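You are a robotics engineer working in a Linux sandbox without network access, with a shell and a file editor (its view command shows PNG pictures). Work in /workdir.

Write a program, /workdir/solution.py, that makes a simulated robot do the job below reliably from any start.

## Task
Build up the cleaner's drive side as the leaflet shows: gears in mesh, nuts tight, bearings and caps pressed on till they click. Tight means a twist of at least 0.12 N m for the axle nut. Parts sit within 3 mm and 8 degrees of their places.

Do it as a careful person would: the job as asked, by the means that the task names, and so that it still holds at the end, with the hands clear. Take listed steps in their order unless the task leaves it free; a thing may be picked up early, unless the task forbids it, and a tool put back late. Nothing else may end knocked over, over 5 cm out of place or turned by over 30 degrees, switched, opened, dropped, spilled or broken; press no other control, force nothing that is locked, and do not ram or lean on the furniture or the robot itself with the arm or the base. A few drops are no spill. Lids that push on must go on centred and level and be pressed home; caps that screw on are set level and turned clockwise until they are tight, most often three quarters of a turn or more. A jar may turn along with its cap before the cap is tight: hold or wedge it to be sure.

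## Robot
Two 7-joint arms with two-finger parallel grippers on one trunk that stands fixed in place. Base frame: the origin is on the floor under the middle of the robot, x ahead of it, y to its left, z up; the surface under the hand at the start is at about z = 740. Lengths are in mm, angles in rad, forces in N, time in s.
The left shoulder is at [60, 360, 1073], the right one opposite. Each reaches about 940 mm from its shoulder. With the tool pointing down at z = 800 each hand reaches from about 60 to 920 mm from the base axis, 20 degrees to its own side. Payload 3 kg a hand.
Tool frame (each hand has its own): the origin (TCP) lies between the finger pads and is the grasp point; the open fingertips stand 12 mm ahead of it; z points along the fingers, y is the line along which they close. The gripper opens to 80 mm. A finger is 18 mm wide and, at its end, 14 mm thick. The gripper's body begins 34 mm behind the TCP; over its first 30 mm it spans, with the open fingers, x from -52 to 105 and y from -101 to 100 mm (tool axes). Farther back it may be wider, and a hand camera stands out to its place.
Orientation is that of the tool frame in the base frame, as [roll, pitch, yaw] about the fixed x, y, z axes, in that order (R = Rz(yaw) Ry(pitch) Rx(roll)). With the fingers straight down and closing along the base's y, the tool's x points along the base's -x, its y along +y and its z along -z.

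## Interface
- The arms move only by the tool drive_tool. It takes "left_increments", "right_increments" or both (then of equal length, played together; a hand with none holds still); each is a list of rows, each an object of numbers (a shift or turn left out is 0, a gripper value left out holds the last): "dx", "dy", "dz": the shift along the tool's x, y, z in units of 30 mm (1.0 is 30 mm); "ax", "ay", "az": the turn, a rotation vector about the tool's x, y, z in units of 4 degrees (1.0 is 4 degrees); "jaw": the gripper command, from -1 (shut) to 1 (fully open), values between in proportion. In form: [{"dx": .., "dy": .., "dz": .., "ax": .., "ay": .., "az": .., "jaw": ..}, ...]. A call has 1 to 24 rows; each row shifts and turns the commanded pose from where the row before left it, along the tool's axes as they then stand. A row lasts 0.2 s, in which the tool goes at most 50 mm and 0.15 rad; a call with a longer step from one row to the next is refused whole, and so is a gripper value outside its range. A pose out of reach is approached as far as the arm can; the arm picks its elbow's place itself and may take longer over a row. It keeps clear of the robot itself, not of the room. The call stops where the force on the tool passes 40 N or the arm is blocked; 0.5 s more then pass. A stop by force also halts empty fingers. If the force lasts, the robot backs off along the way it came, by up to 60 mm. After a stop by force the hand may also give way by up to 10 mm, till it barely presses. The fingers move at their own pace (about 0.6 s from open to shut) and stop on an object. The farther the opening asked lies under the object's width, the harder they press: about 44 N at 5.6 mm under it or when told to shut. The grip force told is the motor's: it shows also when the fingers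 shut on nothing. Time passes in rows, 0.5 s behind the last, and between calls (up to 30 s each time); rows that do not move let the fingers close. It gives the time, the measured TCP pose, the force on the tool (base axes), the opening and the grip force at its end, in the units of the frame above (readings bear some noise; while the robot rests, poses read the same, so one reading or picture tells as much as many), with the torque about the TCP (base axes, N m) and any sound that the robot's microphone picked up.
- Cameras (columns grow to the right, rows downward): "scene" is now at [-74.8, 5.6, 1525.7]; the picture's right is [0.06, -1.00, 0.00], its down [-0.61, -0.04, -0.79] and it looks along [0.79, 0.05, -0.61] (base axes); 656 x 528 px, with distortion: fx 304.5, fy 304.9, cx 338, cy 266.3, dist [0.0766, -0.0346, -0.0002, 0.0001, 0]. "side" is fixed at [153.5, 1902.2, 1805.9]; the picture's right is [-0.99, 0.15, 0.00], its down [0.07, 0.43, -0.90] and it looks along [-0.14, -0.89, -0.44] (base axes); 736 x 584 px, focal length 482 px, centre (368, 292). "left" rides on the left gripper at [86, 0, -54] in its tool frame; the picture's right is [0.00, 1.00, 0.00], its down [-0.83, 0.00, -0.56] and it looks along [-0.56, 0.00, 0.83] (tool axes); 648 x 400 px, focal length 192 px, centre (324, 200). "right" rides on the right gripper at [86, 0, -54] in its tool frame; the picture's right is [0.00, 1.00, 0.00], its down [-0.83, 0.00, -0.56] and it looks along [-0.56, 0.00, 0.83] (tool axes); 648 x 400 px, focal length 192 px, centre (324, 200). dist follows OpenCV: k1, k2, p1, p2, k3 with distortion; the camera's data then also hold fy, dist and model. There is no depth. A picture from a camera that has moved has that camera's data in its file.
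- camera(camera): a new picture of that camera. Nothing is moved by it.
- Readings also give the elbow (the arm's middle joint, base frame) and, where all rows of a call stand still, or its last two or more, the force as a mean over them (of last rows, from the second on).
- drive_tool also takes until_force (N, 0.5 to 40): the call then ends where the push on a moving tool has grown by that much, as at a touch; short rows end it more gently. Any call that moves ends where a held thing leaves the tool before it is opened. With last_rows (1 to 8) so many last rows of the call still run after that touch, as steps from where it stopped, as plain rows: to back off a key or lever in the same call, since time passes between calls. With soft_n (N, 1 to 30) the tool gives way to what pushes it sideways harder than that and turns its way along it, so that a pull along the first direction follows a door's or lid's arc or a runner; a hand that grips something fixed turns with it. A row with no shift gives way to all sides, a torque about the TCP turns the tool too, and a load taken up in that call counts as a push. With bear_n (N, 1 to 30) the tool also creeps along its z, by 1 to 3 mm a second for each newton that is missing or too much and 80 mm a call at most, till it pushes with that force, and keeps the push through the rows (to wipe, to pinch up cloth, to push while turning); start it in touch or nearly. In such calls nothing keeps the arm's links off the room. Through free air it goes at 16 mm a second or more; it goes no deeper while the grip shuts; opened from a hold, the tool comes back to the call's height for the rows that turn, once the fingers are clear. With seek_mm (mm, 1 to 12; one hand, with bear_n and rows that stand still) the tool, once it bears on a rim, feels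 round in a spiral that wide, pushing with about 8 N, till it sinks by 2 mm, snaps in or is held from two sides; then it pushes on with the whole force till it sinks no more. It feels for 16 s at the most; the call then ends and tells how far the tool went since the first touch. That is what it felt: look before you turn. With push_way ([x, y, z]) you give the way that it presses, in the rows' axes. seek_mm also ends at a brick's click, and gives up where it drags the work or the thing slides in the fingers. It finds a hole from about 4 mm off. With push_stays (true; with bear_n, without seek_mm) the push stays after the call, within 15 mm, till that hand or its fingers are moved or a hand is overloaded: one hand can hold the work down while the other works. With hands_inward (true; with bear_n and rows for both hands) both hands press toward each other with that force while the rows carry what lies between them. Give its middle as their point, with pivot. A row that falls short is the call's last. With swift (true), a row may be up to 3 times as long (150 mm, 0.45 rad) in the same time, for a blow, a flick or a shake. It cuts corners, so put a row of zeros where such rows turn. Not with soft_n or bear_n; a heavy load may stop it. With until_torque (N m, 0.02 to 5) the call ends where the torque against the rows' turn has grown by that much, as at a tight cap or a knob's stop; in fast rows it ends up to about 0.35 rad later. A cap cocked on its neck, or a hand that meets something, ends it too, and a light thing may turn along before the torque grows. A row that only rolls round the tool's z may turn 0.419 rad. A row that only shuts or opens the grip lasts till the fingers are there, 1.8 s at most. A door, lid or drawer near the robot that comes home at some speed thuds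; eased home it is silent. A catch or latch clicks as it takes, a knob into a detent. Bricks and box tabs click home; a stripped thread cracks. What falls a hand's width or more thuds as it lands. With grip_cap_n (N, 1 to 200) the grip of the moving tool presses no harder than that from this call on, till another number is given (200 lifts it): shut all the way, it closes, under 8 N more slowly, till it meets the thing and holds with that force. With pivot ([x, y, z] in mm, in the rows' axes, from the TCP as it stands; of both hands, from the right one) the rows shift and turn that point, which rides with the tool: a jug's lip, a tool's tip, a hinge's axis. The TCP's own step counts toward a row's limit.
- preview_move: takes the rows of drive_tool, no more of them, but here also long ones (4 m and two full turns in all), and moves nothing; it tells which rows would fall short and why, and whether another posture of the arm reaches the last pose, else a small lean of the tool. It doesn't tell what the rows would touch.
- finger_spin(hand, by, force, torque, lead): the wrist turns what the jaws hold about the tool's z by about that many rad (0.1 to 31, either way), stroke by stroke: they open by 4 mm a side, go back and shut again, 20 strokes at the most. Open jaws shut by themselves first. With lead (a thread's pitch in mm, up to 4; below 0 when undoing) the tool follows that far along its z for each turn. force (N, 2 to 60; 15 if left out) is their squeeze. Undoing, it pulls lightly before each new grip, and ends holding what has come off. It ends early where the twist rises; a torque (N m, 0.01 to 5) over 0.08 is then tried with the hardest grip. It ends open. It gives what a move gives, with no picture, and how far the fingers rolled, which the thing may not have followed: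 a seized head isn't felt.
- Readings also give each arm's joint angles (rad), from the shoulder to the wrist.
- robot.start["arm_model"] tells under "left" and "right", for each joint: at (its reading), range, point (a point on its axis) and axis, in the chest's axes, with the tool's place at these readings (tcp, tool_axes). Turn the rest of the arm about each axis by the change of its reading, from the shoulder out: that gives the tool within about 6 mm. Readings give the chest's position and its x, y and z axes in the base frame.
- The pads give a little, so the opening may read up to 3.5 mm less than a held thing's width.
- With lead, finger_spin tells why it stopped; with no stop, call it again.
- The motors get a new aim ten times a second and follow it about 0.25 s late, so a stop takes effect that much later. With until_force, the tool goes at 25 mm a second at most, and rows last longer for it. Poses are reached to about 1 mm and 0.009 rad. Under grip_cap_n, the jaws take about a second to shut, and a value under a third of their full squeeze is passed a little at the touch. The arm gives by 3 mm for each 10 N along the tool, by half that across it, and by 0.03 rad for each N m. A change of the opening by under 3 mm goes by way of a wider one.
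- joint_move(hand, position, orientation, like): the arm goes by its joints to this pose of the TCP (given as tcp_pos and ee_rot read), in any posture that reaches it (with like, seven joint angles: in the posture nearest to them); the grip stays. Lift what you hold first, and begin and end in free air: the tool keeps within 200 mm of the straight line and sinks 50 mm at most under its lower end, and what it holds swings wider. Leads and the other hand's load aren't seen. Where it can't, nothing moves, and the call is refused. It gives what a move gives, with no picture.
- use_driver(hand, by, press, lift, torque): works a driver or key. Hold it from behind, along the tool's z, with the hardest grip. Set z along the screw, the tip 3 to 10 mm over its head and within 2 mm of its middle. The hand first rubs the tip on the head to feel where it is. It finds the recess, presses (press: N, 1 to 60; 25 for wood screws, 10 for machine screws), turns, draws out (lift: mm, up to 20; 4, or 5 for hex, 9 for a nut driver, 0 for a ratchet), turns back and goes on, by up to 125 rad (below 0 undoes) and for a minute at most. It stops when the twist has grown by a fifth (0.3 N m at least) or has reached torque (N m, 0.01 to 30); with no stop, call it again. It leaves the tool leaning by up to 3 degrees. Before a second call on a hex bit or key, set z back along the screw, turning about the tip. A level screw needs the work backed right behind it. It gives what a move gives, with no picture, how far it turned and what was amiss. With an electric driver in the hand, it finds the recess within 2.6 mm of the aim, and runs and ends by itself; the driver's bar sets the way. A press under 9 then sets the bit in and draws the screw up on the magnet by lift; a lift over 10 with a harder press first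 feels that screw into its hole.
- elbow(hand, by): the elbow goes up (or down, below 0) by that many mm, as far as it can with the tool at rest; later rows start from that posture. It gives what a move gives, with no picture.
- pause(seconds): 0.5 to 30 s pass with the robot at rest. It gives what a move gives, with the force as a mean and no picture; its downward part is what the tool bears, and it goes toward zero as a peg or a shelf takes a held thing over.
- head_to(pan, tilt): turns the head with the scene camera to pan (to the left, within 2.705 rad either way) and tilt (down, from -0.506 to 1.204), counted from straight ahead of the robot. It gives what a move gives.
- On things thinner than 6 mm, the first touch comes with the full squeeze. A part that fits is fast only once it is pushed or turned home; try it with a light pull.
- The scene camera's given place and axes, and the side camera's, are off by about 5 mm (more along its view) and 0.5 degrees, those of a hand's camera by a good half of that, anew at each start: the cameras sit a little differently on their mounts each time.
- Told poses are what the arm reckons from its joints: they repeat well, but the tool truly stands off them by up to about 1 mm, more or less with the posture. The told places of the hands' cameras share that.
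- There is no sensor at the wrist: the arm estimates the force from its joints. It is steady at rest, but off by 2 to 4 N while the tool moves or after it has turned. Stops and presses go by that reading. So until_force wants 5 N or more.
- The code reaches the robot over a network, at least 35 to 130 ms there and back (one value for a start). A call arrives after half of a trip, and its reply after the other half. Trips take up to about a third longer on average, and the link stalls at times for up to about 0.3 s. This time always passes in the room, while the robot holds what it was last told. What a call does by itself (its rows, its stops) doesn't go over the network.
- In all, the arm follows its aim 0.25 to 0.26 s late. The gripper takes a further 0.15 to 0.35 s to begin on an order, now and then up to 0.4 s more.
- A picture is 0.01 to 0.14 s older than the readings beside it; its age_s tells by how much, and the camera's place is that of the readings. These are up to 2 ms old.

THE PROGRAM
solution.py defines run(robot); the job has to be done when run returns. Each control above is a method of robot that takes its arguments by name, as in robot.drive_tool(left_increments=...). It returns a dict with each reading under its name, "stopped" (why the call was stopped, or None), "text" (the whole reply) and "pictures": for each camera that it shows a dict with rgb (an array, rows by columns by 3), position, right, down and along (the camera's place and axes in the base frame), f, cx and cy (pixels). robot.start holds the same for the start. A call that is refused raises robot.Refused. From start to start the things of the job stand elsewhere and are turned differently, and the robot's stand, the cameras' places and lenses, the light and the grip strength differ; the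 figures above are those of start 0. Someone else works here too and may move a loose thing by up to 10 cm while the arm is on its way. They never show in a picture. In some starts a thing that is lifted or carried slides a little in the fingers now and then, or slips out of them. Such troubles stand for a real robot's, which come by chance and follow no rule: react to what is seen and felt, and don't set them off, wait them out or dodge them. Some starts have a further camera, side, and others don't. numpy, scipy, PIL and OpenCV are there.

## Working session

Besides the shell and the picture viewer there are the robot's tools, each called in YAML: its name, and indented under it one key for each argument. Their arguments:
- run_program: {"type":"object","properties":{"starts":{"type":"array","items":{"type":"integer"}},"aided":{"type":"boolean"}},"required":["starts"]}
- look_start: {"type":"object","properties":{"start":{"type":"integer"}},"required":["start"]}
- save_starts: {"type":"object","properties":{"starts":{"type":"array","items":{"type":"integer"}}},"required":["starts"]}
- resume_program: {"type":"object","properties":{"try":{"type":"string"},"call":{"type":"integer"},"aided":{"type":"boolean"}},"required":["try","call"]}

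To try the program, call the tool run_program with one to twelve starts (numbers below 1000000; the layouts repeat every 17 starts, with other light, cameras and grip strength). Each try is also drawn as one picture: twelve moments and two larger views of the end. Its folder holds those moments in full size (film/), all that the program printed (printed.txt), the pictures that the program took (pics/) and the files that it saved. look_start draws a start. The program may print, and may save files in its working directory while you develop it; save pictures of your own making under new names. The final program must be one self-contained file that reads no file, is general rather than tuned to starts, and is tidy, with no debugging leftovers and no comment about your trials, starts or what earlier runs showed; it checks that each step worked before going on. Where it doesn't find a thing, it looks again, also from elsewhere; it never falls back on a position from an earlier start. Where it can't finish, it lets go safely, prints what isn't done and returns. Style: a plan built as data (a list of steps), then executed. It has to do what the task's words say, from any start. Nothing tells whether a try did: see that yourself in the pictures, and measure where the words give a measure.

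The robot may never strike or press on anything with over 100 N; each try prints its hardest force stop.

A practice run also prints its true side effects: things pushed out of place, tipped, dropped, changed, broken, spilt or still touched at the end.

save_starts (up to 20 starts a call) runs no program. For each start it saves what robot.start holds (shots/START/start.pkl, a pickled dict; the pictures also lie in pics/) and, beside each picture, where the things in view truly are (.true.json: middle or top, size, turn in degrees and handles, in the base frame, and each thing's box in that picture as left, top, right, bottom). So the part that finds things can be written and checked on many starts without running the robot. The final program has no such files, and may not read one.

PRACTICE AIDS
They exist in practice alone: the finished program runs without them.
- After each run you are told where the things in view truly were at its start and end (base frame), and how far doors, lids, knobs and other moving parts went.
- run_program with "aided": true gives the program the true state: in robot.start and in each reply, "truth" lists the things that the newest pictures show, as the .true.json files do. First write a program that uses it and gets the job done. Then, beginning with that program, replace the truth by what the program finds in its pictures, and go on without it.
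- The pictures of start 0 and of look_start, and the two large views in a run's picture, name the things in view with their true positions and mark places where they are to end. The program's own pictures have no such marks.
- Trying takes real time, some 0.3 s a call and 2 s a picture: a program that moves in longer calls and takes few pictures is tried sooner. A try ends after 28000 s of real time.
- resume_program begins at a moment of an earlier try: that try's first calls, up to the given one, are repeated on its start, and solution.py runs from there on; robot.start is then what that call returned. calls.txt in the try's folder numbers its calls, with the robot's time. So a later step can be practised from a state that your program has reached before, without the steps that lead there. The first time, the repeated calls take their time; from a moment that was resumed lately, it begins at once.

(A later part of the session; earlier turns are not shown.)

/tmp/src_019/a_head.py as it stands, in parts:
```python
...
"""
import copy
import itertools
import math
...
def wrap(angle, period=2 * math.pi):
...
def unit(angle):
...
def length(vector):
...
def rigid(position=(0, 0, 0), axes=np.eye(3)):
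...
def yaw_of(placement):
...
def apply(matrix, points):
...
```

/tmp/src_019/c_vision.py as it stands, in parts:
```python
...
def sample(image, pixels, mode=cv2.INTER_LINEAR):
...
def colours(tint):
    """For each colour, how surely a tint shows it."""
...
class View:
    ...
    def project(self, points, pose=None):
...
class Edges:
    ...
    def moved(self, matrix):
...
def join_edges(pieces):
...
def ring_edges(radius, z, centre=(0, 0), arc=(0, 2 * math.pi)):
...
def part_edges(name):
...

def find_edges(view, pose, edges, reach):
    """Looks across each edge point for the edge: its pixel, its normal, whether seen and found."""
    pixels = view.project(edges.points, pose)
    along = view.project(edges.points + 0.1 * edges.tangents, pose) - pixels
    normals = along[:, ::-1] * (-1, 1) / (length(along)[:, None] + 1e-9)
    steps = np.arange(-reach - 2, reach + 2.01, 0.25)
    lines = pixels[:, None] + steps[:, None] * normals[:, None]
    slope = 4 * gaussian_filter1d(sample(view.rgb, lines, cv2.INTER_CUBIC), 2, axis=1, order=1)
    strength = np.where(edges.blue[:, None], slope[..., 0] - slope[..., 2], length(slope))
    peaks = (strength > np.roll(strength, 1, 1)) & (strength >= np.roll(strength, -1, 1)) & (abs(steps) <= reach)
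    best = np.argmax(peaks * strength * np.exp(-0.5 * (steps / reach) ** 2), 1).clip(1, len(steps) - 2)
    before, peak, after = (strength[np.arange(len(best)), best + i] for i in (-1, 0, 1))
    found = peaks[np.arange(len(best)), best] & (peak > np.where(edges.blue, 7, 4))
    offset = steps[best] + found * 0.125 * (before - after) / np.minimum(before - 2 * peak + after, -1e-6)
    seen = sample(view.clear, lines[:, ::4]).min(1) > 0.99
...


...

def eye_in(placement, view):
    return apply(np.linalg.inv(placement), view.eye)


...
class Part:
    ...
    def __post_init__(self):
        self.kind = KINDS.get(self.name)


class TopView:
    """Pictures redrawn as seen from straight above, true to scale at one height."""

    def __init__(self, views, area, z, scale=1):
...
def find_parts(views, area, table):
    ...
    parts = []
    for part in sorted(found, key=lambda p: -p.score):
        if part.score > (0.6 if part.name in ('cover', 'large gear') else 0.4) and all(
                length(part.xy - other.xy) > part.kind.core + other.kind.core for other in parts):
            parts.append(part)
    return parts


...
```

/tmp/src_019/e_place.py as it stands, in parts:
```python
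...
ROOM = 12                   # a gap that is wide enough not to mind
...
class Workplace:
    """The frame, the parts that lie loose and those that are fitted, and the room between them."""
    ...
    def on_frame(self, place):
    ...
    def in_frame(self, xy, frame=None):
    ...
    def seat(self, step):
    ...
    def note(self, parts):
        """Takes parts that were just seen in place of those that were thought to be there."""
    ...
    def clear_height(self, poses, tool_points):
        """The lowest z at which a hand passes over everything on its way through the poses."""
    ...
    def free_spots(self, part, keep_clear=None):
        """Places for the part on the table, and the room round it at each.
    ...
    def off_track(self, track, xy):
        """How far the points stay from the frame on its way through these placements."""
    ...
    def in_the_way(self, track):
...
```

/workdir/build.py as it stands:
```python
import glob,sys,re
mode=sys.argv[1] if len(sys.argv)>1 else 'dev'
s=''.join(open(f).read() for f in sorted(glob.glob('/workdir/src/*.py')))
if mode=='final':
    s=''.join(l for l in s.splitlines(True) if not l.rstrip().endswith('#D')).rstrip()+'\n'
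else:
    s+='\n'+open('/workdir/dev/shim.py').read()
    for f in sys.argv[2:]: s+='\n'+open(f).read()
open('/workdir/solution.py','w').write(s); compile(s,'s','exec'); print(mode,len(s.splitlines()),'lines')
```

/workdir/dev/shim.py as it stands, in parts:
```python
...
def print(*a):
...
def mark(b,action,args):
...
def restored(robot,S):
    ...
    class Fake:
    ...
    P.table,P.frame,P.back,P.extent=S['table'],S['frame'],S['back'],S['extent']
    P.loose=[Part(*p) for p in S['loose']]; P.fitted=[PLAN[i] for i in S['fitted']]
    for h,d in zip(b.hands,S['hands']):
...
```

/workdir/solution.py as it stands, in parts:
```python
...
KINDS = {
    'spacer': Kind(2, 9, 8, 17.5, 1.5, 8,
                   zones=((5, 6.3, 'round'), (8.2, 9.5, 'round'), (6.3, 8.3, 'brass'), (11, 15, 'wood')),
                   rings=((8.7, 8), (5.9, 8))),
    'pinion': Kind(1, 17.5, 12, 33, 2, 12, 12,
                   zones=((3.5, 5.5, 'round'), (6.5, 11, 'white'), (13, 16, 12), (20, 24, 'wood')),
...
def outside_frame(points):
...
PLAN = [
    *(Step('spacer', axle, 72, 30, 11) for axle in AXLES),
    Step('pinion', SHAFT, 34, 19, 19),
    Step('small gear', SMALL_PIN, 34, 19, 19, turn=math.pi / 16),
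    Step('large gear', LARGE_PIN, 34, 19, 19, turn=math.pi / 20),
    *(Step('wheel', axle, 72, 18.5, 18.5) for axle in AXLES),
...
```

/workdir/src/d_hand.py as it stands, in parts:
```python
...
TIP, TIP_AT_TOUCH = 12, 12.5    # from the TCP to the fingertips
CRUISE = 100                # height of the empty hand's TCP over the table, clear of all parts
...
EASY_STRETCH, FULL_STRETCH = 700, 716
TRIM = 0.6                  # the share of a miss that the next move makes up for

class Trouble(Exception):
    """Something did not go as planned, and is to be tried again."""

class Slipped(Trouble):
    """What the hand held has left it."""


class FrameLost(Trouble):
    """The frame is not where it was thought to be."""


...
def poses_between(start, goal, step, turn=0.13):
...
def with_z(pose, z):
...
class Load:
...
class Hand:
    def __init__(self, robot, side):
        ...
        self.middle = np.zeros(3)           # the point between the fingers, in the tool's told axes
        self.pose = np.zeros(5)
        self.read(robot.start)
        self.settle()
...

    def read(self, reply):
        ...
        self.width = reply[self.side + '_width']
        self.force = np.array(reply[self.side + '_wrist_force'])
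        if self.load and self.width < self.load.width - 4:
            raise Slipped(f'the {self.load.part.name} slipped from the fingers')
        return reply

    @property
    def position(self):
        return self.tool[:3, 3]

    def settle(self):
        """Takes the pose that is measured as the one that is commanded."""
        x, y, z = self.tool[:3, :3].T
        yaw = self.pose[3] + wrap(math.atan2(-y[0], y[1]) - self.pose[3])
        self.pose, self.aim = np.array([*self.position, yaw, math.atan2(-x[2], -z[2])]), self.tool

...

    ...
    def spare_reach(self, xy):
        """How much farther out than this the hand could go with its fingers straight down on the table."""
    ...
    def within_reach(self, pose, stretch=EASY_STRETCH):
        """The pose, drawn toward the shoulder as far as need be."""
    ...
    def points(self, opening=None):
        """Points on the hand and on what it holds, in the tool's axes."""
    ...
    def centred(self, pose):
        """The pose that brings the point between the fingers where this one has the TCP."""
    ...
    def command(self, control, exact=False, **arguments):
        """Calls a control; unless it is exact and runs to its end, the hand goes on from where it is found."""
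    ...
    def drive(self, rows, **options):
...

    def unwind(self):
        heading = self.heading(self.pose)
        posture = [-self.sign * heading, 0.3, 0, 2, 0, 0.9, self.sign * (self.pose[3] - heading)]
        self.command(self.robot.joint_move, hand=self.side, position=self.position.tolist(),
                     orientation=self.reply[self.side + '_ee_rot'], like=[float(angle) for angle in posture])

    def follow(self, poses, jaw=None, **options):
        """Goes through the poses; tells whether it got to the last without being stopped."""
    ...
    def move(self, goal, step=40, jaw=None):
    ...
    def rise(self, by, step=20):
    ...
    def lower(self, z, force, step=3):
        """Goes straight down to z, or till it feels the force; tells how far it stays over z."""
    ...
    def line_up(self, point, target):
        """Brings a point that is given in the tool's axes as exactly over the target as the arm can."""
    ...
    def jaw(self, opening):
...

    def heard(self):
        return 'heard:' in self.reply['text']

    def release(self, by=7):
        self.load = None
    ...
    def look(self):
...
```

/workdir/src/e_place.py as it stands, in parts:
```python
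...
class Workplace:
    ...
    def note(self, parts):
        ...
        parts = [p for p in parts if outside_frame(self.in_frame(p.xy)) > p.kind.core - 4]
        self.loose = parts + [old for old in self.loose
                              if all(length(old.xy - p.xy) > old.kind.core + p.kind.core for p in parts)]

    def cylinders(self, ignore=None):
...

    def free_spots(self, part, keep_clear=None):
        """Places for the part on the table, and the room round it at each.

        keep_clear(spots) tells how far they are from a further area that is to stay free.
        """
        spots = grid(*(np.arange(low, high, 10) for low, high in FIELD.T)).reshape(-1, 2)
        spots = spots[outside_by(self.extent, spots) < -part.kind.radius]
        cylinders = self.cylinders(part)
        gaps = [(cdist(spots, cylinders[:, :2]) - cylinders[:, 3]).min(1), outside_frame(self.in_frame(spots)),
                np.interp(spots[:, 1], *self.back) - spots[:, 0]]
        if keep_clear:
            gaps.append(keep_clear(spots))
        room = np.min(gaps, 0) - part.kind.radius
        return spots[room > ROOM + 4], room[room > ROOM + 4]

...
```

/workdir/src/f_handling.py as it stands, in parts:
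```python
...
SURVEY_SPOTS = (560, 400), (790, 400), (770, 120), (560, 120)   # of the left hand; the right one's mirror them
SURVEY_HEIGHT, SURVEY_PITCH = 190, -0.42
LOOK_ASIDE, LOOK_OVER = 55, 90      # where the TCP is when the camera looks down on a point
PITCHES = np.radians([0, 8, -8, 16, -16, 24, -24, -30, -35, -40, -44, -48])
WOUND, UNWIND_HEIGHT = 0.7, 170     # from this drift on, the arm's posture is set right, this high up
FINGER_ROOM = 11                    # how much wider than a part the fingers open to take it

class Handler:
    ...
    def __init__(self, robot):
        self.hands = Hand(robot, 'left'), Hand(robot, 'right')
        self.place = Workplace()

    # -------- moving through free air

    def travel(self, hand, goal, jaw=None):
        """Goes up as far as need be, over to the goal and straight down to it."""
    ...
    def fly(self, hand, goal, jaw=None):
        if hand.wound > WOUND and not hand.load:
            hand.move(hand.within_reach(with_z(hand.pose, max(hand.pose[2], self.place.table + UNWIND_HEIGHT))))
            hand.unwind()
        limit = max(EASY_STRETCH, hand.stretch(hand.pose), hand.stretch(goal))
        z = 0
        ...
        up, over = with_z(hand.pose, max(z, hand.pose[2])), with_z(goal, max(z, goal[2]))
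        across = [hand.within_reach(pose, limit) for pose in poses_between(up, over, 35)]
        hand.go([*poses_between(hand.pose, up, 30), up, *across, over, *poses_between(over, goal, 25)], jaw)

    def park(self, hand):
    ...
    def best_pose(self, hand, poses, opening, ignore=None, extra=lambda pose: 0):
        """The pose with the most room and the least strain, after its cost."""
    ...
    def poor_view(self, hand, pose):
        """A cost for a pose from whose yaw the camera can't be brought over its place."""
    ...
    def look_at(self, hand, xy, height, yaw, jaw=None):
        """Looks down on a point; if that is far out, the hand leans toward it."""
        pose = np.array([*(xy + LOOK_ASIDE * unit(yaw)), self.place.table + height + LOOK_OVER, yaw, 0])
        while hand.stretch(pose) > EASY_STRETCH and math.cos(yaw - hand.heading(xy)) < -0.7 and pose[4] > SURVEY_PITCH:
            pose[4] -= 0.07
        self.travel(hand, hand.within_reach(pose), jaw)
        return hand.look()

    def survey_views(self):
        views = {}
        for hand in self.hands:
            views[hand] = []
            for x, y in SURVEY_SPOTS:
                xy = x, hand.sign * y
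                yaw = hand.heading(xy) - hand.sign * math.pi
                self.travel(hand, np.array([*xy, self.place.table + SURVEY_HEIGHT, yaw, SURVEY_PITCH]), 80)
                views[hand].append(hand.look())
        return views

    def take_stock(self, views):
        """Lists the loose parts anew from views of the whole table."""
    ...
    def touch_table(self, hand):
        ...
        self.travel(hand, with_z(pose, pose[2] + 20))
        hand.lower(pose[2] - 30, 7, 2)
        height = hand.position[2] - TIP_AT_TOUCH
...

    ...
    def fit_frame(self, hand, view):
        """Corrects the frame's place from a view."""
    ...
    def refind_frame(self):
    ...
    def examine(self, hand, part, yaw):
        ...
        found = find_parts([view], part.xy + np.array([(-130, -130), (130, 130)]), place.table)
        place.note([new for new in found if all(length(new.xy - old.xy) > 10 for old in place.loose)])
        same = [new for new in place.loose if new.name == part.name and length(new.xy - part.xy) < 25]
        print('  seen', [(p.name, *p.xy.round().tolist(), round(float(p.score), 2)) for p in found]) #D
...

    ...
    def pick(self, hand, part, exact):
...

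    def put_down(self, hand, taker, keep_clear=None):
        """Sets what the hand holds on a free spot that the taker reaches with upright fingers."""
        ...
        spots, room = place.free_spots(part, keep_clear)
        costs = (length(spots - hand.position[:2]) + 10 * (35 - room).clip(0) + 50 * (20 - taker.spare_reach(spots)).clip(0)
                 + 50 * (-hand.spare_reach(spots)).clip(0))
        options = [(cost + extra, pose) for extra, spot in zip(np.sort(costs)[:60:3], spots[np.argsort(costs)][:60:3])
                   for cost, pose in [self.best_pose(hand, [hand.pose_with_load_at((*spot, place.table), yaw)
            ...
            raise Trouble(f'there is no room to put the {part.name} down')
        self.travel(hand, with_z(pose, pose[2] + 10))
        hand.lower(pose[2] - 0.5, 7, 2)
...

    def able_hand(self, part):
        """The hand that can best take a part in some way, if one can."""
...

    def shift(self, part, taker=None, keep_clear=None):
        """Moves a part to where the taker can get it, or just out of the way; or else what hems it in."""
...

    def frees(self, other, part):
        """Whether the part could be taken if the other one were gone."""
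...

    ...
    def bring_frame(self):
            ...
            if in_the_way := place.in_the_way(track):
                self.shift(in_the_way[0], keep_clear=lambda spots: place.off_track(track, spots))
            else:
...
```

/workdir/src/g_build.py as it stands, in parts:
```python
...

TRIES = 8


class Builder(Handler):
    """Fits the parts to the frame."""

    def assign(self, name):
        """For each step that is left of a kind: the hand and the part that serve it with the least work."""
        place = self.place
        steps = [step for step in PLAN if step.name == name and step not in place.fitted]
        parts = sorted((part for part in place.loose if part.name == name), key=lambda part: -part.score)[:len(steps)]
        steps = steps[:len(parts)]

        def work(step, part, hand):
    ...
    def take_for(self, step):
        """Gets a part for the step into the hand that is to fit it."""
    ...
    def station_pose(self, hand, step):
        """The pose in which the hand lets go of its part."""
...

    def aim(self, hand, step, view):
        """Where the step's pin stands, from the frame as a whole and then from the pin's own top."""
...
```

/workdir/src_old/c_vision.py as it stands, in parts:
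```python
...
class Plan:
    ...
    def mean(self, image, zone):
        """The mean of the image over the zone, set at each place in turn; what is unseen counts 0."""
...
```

```bash
cd /workdir && python3 - <<'EOF'
def sub(f,a,b,n=1):
    s=open(f).read(); assert s.count(a)>=1,(f,a); assert n==0 or s.count(a)==n,(f,a,s.count(a)); open(f,'w').write(s.replace(a,b))
H='src/d_hand.py'
sub(H,'''        yaw = self.pose[3] + wrap(math.atan2(-y[0], y[1]) - self.pose[3])
''','''        yaw = self.heading(self.position) + self.sign * self.joints[6]
        yaw += wrap(math.atan2(-y[0], y[1]) - yaw)
''')
sub(H,'''        self.pose = np.zeros(5)
''','''        self.clicked = False
''')
sub(H,'''        self.force = np.array(reply[self.side + '_wrist_force'])
''','''        self.joints = reply[self.side + '_joint angles']
        self.clicked |= bool(re.search('heard:.*(snap|click)', reply['text']))
''')
sub(H,'''    @property
    def wound(self):
        """How far the arm has drifted from the posture with its elbow upright."""
        return abs(self.reply[self.side + '_joint angles'][2])

    def unwind(self):
        heading = self.heading(self.pose)
''','''    def unwind(self):
        """If the arm has drifted far from the posture with its elbow upright, brings it back there."""
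        if abs(self.joints[2]) < WOUND:
            return
        self.move(self.within_reach(with_z(self.pose, max(self.pose[2], self.table + UNWIND_HEIGHT))))
        heading = self.heading(self.pose)
''')
sub(H,'''TRIM = 0.6 ''','''WOUND, UNWIND_HEIGHT = 0.55, 170
TRIM = 0.6 ''')
sub(H,'''    def heard(self):
        return 'heard:' in self.reply['text']

''','')
sub(H,'''class FrameLost(Trouble):''','''class Missing(Trouble):
    """A part is not where it was left."""


class FrameLost(Trouble):''')
sub(H,'class Slipped(Trouble):\n    """What the hand held has left it."""\n\n\nclass Missing(Trouble):\n    """A part is not where it was left."""\n',
 'class Missing(Trouble):\n    """A part has got away."""\n')
sub(H,'''            raise Slipped(f'the {self.load.part.name} slipped from the fingers')
''','''            name, self.load = self.load.part.name, None
            raise Missing(f'the {name} slipped from the fingers')
''')
V='src/c_vision.py'
sub(V,'''def eye_in(placement, view):''','''def sag_of(view, name, placement):
    """How far a part in the fingers is seen to have slid down from its placement."""
    kind, pieces = KINDS[name], [part_edges(name)]
    if kind.zones and not kind.teeth:
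        toward = eye_in(placement, view)
        pieces.append(ring_edges(kind.rings[0][0], 0, arc=math.atan2(toward[1], toward[0]) + np.array([-0.9, 0.9])))

    def sharpness(sag):
        pixels, normals = edge_pixels(view, view.pose, join_edges(pieces).moved(placement @ rigid((0, 0, -sag))))
        pairs = pixels[:, None] + np.array([[-0.8], [0.8]]) * normals[:, None]
        weights = abs(normals[:, 1]) * (sample(view.clear, pairs).min(1) > 0.99)
        return weights @ np.tanh(4 * length(np.diff(sample(view.tint, pairs), axis=1)[:, 0])) / max(weights.sum(), 5)

    return max(np.arange(-2, 10, 0.25), key=sharpness)


def eye_in(placement, view):''')
sub(V,'''def find_edges(view, pose, edges, reach):
    """Looks across each edge point for the edge: its pixel, its normal, whether seen and found."""
    pixels = view.project(edges.points, pose)
    along = view.project(edges.points + 0.1 * edges.tangents, pose) - pixels
    normals = along[:, ::-1] * (-1, 1) / (length(along)[:, None] + 1e-9)
''','''def edge_pixels(view, pose, edges):
    """Where the edge points are in a picture, and their normals there."""
    pixels = view.project(edges.points, pose)
    along = view.project(edges.points + 0.1 * edges.tangents, pose) - pixels
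    return pixels, along[:, ::-1] * (-1, 1) / (length(along)[:, None] + 1e-9)


def find_edges(view, pose, edges, reach):
    """Looks across each edge point for the edge: its pixel, its normal, whether seen and found."""
    pixels, normals = edge_pixels(view, pose, edges)
''')
P='src/e_place.py'
sub(P,'''        self.loose = parts + [old for old in self.loose
                              if all(length(old.xy - p.xy) > old.kind.core + p.kind.core for p in parts)]
''','''        self.loose = parts + [old for old in self.loose if not any(old.clashes(part) for part in parts)]
''')
sub(V,'''        self.kind = KINDS.get(self.name)
''','''        self.kind = KINDS.get(self.name)

    def clashes(self, other):
        """Whether the two are too near each other to be both there."""
        return length(self.xy - other.xy) < max(self.kind.core + other.kind.core, 20 * (self.name == other.name))
''')
sub(V,'''        if part.score > (0.6 if part.name in ('cover', 'large gear') else 0.4) and all(
                length(part.xy - other.xy) > part.kind.core + other.kind.core for other in parts):
''','''        if part.score > (0.6 if part.name in ('cover', 'large gear') else 0.4) and not any(map(part.clashes, parts)):
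''')
sub(P,'''    def free_spots(self, part, keep_clear=None):
        """Places for the part on the table, and the room round it at each.

        keep_clear(spots) tells how far they are from a further area that is to stay free.
        """
''','''    def free_spots(self, part, keep_clear=(), mind_parts=True):
        """Places for the part on the table, and the room round it at each.

        Each function in keep_clear tells how far spots are from a further area that is to stay free.
        """
''')
sub(P,'''        cylinders = self.cylinders(part)
        gaps = [(cdist(spots, cylinders[:, :2]) - cylinders[:, 3]).min(1), outside_frame(self.in_frame(spots)),
                np.interp(spots[:, 1], *self.back) - spots[:, 0]]
        if keep_clear:
            gaps.append(keep_clear(spots))
''','''        gaps = [outside_frame(self.in_frame(spots)), np.interp(spots[:, 1], *self.back) - spots[:, 0],
                *(distance(spots) for distance in keep_clear)]
        if mind_parts:
            cylinders = self.cylinders(part)
            gaps.append((cdist(spots, cylinders[:, :2]) - cylinders[:, 3]).min(1))
''')
F='src/f_handling.py'
sub(F,'''        if hand.wound > WOUND and not hand.load:
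            hand.move(hand.within_reach(with_z(hand.pose, max(hand.pose[2], self.place.table + UNWIND_HEIGHT))))
            hand.unwind()
''','''        if not hand.load:
            hand.unwind()
''')
sub(F,'''WOUND, UNWIND_HEIGHT = 0.7, 170     # from this drift on, the arm's posture is set right, this high up
''','')
sub(F,'poses_between(up, over, 35)]','poses_between(up, over, 22 if hand.load else 35)]')
sub(F,'''        pose = np.array([*(xy + LOOK_ASIDE * unit(yaw)), self.place.table + height + LOOK_OVER, yaw, 0])
''','''        pose = np.array([*(xy + LOOK_ASIDE * unit(yaw)), self.place.table + height + LOOK_OVER, yaw, 0])
        if hand.load:
            pose[2] += hand.load.placement[2, 3] - 50
            pose[2] = max(pose[2], self.place.clear_height([hand.within_reach(pose)], hand.points()))
''')
sub(F,'''        views = {}
        for hand in self.hands:
            views[hand] = []
            for x, y in SURVEY_SPOTS:
                xy = x, hand.sign * y
''','''        """Views of the whole table, from somewhat other places each time."""
        views, aside = {}, next(self.survey_offsets)
        for hand in self.hands:
            views[hand] = []
            for spot in SURVEY_SPOTS:
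                xy = np.add(spot, aside) * (1, hand.sign)
''')
sub(F,'''        self.place = Workplace()
''','''        self.place = Workplace()
        self.survey_offsets = itertools.cycle([(0, 0), (20, -40), (30, 60), (-30, -70)])
''')
sub(F,'''                self.travel(hand, np.array([*xy, self.place.table + SURVEY_HEIGHT, yaw, SURVEY_PITCH]), 80)
''','''                self.travel(hand, hand.within_reach([*xy, self.place.table + SURVEY_HEIGHT, yaw, SURVEY_PITCH]), 80)
''')
sub(F,'hand.lower(pose[2] - 30, 7, 2)','hand.lower(pose[2] - 25, 6, 1)')
sub(F,'''        place.note([new for new in found if all(length(new.xy - old.xy) > 10 for old in place.loose)])
''','''        place.note([new for new in found if not any(new.name == old.name and new.clashes(old) for old in place.loose)])
''')
sub(F,'def put_down(self, hand, taker, keep_clear=None):','def put_down(self, hand, taker, keep_clear=()):')
sub(F,'self.travel(hand, with_z(pose, pose[2] + 10))','self.travel(hand, with_z(pose, pose[2] + 12))')
s=open(F).read()
a=s.index('    def shift(self, part'); b=s.index('    def frees(self')
s=s[:a]+'''    def shift(self, part, taker=None, keep_clear=()):
        """Moves a part to where the taker can get it, or just out of the way; or first what hinders that."""
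        if len(keep_clear) > 5:
            raise Trouble(f'there is no room to move the {part.name}')
        hand = self.able_hand(part)
        if not hand:
            others = sorted((p for p in self.place.loose if p is not part), key=lambda p: length(p.xy - part.xy) - p.kind.radius)
            others = [other for other in others[:4] if self.able_hand(other)]
            if not others:
                raise Trouble(f'there is no room to take the {part.name}')
            other = next((other for other in others if self.frees(other, part)), others[0])
            self.shift(other, None, (*keep_clear, lambda spots: length(spots - part.xy) - 100))
            return
        spot, blockers = self.landing(part, (hand, taker or hand), keep_clear)
        if blockers:
            self.shift(blockers[0], None, (*keep_clear, lambda spots: length(spots - spot) - part.kind.radius - ROOM))
        else:
            self.pick(hand, part, False)
            self.put_down(hand, taker or hand, keep_clear)

    def landing(self, part, hands, keep_clear):
        """The spot for a part, within reach of these hands, on which the fewest others stand; and those."""
        spots, _ = self.place.free_spots(part, keep_clear, mind_parts=False)
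        spots = spots[np.min([hand.spare_reach(spots) for hand in hands], 0) > 0]
        if not len(spots):
            raise Trouble(f'there is no room to put the {part.name} down')
        others = [other for other in self.place.loose if other is not part]
        blocked = np.reshape([length(spots - other.xy) < other.kind.radius + part.kind.radius + ROOM + 5 for other in others],
                             (-1, len(spots)))
        best = np.argmin(np.array([100 + other.kind.radius for other in others]) @ blocked)
        return spots[best], list(itertools.compress(others, blocked[:, best]))

'''+s[b:]
s=s.replace('self.shift(in_the_way[0], keep_clear=lambda spots: place.off_track(track, spots))','self.shift(in_the_way[0], None, [lambda spots: place.off_track(track, spots)])')
s=s.replace('''        costs = (length(spots - hand.position[:2]) + 10 * (35 - room).clip(0) + 50 * (20 - taker.spare_reach(spots)).clip(0)
                 + 50 * (-hand.spare_reach(spots)).clip(0))
''','''        costs = (length(spots - hand.position[:2]) + 10 * (35 - room).clip(0) + 20 * (20 - taker.spare_reach(spots)).clip(0)
                 + 2000 * (taker.spare_reach(spots) < 0) + 50 * (-hand.spare_reach(spots)).clip(0))
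''')
open(F,'w').write(s)

G='src/g_build.py'
s=open(G).read()
a=s.index('    def aim(self')
s=s[:a]+'''    # -------- onto the pin

    def mount(self, hand, step):
        place = self.place
        pose = self.station_pose(hand, step)
        self.fit_frame(hand, self.look_at(hand, pose[:2], step.entry, pose[3]))
        pose = self.station_pose(hand, step)
        self.travel(hand, with_z(pose, pose[2] + step.entry - step.let_go + 10))
        view = hand.look()
        sag = sag_of(view, step.name, view.tool @ hand.load.placement)
        print('  sag', sag) #D
        if sag > SURE_SAG:
            hand.load.placement[2, 3] += sag
            pose[2] += sag
        hand.line_up(hand.load.placement[:3, 3], place.on_frame(step.place))
        for each in self.hands:
            each.clicked = False
        try:
            self.feed(hand, step, pose[2])
        except Missing:
            print(f'the {step.name} left the fingers over its pin')
        if step.finish == 'tighten' and hand.load:
            hand.load = None
        else:
            hand.release(6)
        place.fitted.append(step)

    def feed(self, hand, step, z):
        """Lowers the part along its pin till the hand is at z; where it is held up, it feels round or turns it."""
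        kind, felt_at = KINDS[step.name], math.inf
        twists = [2 * math.pi / kind.fold * share for share in (1 / 2, -1 / 4, -1 / 2)] if kind.teeth else []
        while (left := hand.lower(z, 9)) > SLACK[step.finish] and not hand.clicked:
            print('  left', left) #D
            if left < felt_at - 2 and not (kind.teeth and left < GEAR_WIDTH + 1.5):
                felt_at = left
                hand.drive([{}] * 3, bear_n=8, seek_mm=3)
            elif left < 5:
                break
            elif twists:
                hand.rise(2)
                hand.move(hand.pose + (0, 0, 0, twists.pop(0), 0))
            else:
                raise Trouble(f'the {step.name} does not go onto its place')
        print('  fed', left) #D

    # -------- making it fast and checking it

    def top_of(self, step, foot):
        """The height of the TCP at which the fingertips touch a part with its foot at that height."""
        return self.place.table + foot + KINDS[step.name].height + TIP_AT_TOUCH

    def hand_over_place(self, step):
        """An empty hand that stands right over the step's place."""
        place = self.place
        target = place.on_frame(step.place)
        hand = min(self.hands, key=lambda hand: length(hand.position[:2] - target))
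        if length(hand.position[:2] - target) > 6:
            hand = max(self.hands, key=lambda hand: hand.spare_reach(target))
            yaws = hand.yaws(target, yaw_of(place.seat(step)), math.pi if step.name == 'cover' else math.pi / 18)
            opening = KINDS[step.name].grip_width + FINGER_ROOM
            _, pose = self.best_pose(hand, [np.array([*target, self.top_of(step, step.let_go) + 2, yaw, 0]) for yaw in yaws],
                                     opening, extra=lambda pose: self.poor_view(hand, pose))
            if pose is None:
                raise Trouble(f'the {step} is out of reach')
            self.fit_frame(hand, self.look_at(hand, target, step.entry, pose[3]))
            self.travel(hand, hand.centred(np.array([*place.on_frame(step.place), self.top_of(step, step.entry) + 4, *pose[3:]])),
                        opening)
        return hand

    def feel_top(self, hand, step):
        """Sets the fingertips on the part; tells how far it stands over its seat."""
        height = KINDS[step.name].height
        above = max(self.top_of(step, step.let_go) + 8, self.top_of(step, step.entry - height) + 4, hand.position[2])
        hand.move(with_z(hand.pose, above), 15)
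        hand.jaw(13 if step.entry > step.seat + height else 0)
        hand.move(hand.centred(np.array([*self.place.on_frame(step.place), above, hand.pose[3], 0])))
        return hand.lower(self.top_of(step, step.seat) - 6, 7, 2) - 6

    def press(self, hand, step):
        """Presses on till the part clicks, and home; tells how far it then stands over its seat."""
        for force in (15, 30, 30):
            hand.drive([{}] * 6, bear_n=force)
            if any(each.clicked for each in self.hands):
                return hand.position[2] - self.top_of(step, step.seat)
        print('  no click', hand.position[2] - self.top_of(step, step.seat)) #D
        proud = hand.position[2] - self.top_of(step, step.seat)
        return proud if abs(proud) < 1.2 else math.copysign(math.inf, proud)

    def tighten(self, hand):
        """Turns the nut in the fingers till the twist rises; tells whether it did."""
        return any('twist' in (hand.command(hand.robot.finger_spin, hand=hand.side, by=31, force=15, torque=NUT_TORQUE,
                                            lead=NUT_LEAD)['stopped'] or '') for _ in range(4))

    def grip_on_pin(self, hand, step, proud):
        """Brings the open fingers down beside a part that stands so far over its seat."""
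        kind = KINDS[step.name]
        hand.move(with_z(hand.pose, self.top_of(step, step.seat + proud) + 4), 15)
        hand.jaw(kind.grip_width + 8)
        hand.lower(self.place.table + step.seat + proud + kind.grip_low + TIP, 9)

    def take_back(self, hand, step, proud):
        self.grip_on_pin(hand, step, proud)
        hand.jaw(0)
        self.place.fitted.remove(step)
        if hand.width < KINDS[step.name].grip_width - 4:
            raise Missing(f'the {step.name} is not on its pin')
        placement = np.linalg.inv(hand.tool) @ self.place.seat(step) @ rigid((0, 0, proud))
        hand.load = Load(Part(step.name, hand.position[:2], score=1), placement, hand.width, 0)
        raise Trouble(f'the {step.name} did not go home')

    def sees_spacer(self, hand, step):
        """The axle keeps the fingertips from reaching a spacer, so that is checked by its colour."""
        hand.move(with_z(hand.pose, self.place.table + step.entry + TIP + 12), 20, 60)
        view = hand.look()
        ring = apply(self.place.seat(step), ring_edges(7.3, KINDS['spacer'].height).points)
        share = colours(sample(view.tint, view.project(ring[None])))['blue'].mean()
        print('  spacer blue', share) #D
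        return share < 0.4

    def finish(self, step):
        """Makes a part that is on its pin fast, and checks that it is home."""
        hand = self.hand_over_place(step)
        if step.name == 'spacer':
            proud = 0 if self.sees_spacer(hand, step) else -math.inf
        elif step.finish == 'tighten':
            if hand.width > KINDS['nut'].grip_width + 2 or hand.width < KINDS['nut'].grip_width - 4:
                self.grip_on_pin(hand, step, max(0, self.feel_top(hand, step)))
            tight = self.tighten(hand)
            proud = self.feel_top(hand, step)
            if abs(proud) < SEATED and not tight:
                raise Trouble('the nut is not tight')
        else:
            proud = self.feel_top(hand, step)
            print('  felt', proud) #D
            if step.finish == 'press' and proud > -SEATED:
                proud = self.press(hand, step)
        print('  proud', proud) #D
        if proud < -SEATED:
            self.place.fitted.remove(step)
            raise Missing(f'the {step.name} is not on its pin')
        if proud > SEATED:
            self.take_back(hand, step, min(proud, hand.position[2] - self.top_of(step, step.seat)))
        hand.rise(15)

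    def do(self, step):
        if step not in self.place.fitted:
            self.mount(self.take_for(step), step)
        self.finish(step)
        self.done.append(step)

    # -------- going through the plan

    def free_hands(self):
        """Gets both hands empty and clear of all things."""
        for hand in self.hands:
            if hand.load:
                hand.move(with_z(hand.pose, max(hand.pose[2], self.place.table + 75 + hand.load.placement[2, 3] + ROOM)), 15)
                hand.unwind()
                self.put_down(hand, hand)
            elif hand.pose[2] < self.place.table + CRUISE:
                hand.release()
                hand.move(with_z(hand.pose, self.place.table + CRUISE), 15)

    def recover(self, troubles):
        """Frees the hands and, if there is doubt, looks at the whole table again."""
        self.free_hands()
        if self.place.extent is None:
            return
        if isinstance(troubles[-1], FrameLost):
            self.refind_frame()
        elif isinstance(troubles[-1], Missing) or len(troubles) > 2:
            self.take_stock(self.survey_views())

    def attempt(self, action, *args):
        """Carries an action out, anew after each trouble; tells whether it got done."""
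        troubles = []
        while len(troubles) < TRIES:
            try:
                if troubles:
                    self.recover(troubles)
                mark(self, action, args) #D
                action(*args)
                return True
            except Trouble as trouble:
                troubles.append(trouble)
                print(f'{trouble}: trying again')
        return False

    def withdraw(self):
        self.free_hands()
        for hand in self.hands:
            self.park(hand)

    def let_go(self):
        """Sets down what is still held right where it is, and lifts the hands off."""
        for hand in self.hands:
            if hand.load:
                hand.lower(self.place.table + hand.load.placement[2, 3], 7)
                hand.release()
                hand.rise(CRUISE)

    def build(self):
        actions = [(self.withdraw,), (self.get_bearings,), (self.bring_frame,), (self.fetch_far_parts,),
                   *((self.do, step) for step in PLAN if step not in self.done)]
        all(self.attempt(*action) for action in actions)
        if not self.attempt(self.withdraw):
            with contextlib.suppress(Trouble):
                self.let_go()
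        left = [str(step) for step in PLAN if step not in self.done]
        print('Not done: ' + '; '.join(left) if left else 'The drive side is built up.')


def run(robot):
    Builder(robot).build()
'''
s=s.replace('''TRIES = 8
''','''TRIES = 10
SURE_SAG = 2.3              # a slide in the fingers that the camera tells for sure
SLACK = {'': 2.5, 'press': 1.5, 'tighten': 6}   # how far over its let-go height a part may stop, by its finish
SEATED = 3.3                # how far the fingertips may find it off its seat
GEAR_WIDTH = 12
NUT_TORQUE, NUT_LEAD = 0.2, 1.25
''')
s=s.replace('''    """Fits the parts to the frame."""

''','''    """Fits the parts to the frame."""

    def __init__(self, robot):
        super().__init__(robot)
        self.done = []

    # -------- into the right hand

''').replace('# -------- into the right hand','# -------- into the hand')
open(G,'w').write(s)
sub('src/a_head.py','import copy\n','import contextlib\nimport copy\n')
sub('dev/shim.py',"P.fitted=[PLAN[i] for i in S['fitted']]","P.fitted=[PLAN[i] for i in S['fitted']]; b.done=list(P.fitted)")
EOF
python3 build.py dev && python3 dev/plan.py 2>&1 | tail -3; python3 -m pyflakes solution.py 2>&1 | head
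```

```text
dev 1679 lines
14 [764. -41.] -31 [-40. -20.] 0 ['large gear'] [(226, 69, 0), (227, 66, 0), (245, 69, 0)] stuck [] 3.0
15 [795. -82.] -45 [-50. -20.] 0 ['cover'] [(254, 69, 0), (255, 66, 0), (309, 69, 16)] stuck [] 2.6
16 [770.  65.] -31 [-40.  20.] 0 [] [(226, 69, 0), (227, 66, 0), (275, 66, 8)] stuck [] 2.5
python3.13: No module named pyflakes
```

```bash
cd /workdir && python3 - <<'EOF'
def sub(f,a,b,n=1):
    s=open(f).read(); assert s.count(a)>=1,(f,a); assert n==0 or s.count(a)==n,(f,a,s.count(a)); open(f,'w').write(s.replace(a,b))
G='src/g_build.py'
sub(G,'''    def tighten(self, hand):
        """Turns the nut in the fingers till the twist rises; tells whether it did."""
        return any('twist' in (hand.command(hand.robot.finger_spin, hand=hand.side, by=31, force=15, torque=NUT_TORQUE,
                                            lead=NUT_LEAD)['stopped'] or '') for _ in range(4))
''','''    def spin(self, hand, way):
        """Turns the nut on (way 1) till it is tight, or off (way -1); tells what stopped that."""
        for _ in range(4):
            reply = hand.command(hand.robot.finger_spin, hand=hand.side, by=way * 31, force=15, lead=way * NUT_LEAD,
                                 torque=NUT_TORQUE if way > 0 else 2 * NUT_TORQUE)
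            if reply['stopped']:
                return reply['stopped']
        return ''

    def tighten(self, hand, step):
        """Tightens the nut; tells how far it then stands over its seat."""
        if abs(hand.width - KINDS['nut'].grip_width) > 3:
            proud = self.feel_top(hand, step)
            if proud < -SEATED:
                return proud
            self.grip_on_pin(hand, step, proud)
        tight = 'torque asked for' in self.spin(hand, 1)
        proud = self.feel_top(hand, step)
        if abs(proud) < SEATED and not tight:
            raise Trouble('the nut is not tight')
        return proud
''')
sub(G,'''            if hand.width > KINDS['nut'].grip_width + 2 or hand.width < KINDS['nut'].grip_width - 4:
                self.grip_on_pin(hand, step, max(0, self.feel_top(hand, step)))
            tight = self.tighten(hand)
            proud = self.feel_top(hand, step)
            if abs(proud) < SEATED and not tight:
                raise Trouble('the nut is not tight')
''','''            proud = self.tighten(hand, step)
''')
sub(G,'''        self.grip_on_pin(hand, step, proud)
        hand.jaw(0)
        self.place.fitted.remove(step)
''','''        self.grip_on_pin(hand, step, proud)
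        placement = np.linalg.inv(hand.tool) @ self.place.seat(step) @ rigid((0, 0, proud))
        if step.finish == 'tighten':
            self.spin(hand, -1)
        hand.jaw(0)
        self.place.fitted.remove(step)
''')
sub(G,'''        placement = np.linalg.inv(hand.tool) @ self.place.seat(step) @ rigid((0, 0, proud))
        hand.load =''','''        hand.load =''')
EOF
python3 build.py dev
cat > dev/sum.sh <<'EOF'
#!/bin/bash
# sum.sh RUN : troubles per start
for d in /workdir/runs/$1_start*; do echo "--- ${d##*/} $(tail -1 $d/log.txt | cut -c1-60) seeks $(grep -c seek_mm $d/log.txt) sags $(awk '/^  sag/&&$2>2.3{printf "%s ",$2}' $d/log.txt) OOR $(grep -c 'out of reach' $d/log.txt) stops $(grep -c 'passed its limit' $d/log.txt)"
grep -E "trying again|^==|left the fingers" $d/log.txt | grep -B1 -E "trying again|left the fingers" | grep -v '^--' | sed -E 's/: trying again//; s/^== //; s/ t ([0-9]+)\..*/ @\1:/; s/ at \(/(/; s/ do / /' | cut -c1-70 | awk '{printf "%s ", $0} END {if(NR)print ""}' | cut -c1-${2:-700}; done
EOF
chmod +x dev/sum.sh
```

```text
dev 1693 lines
```

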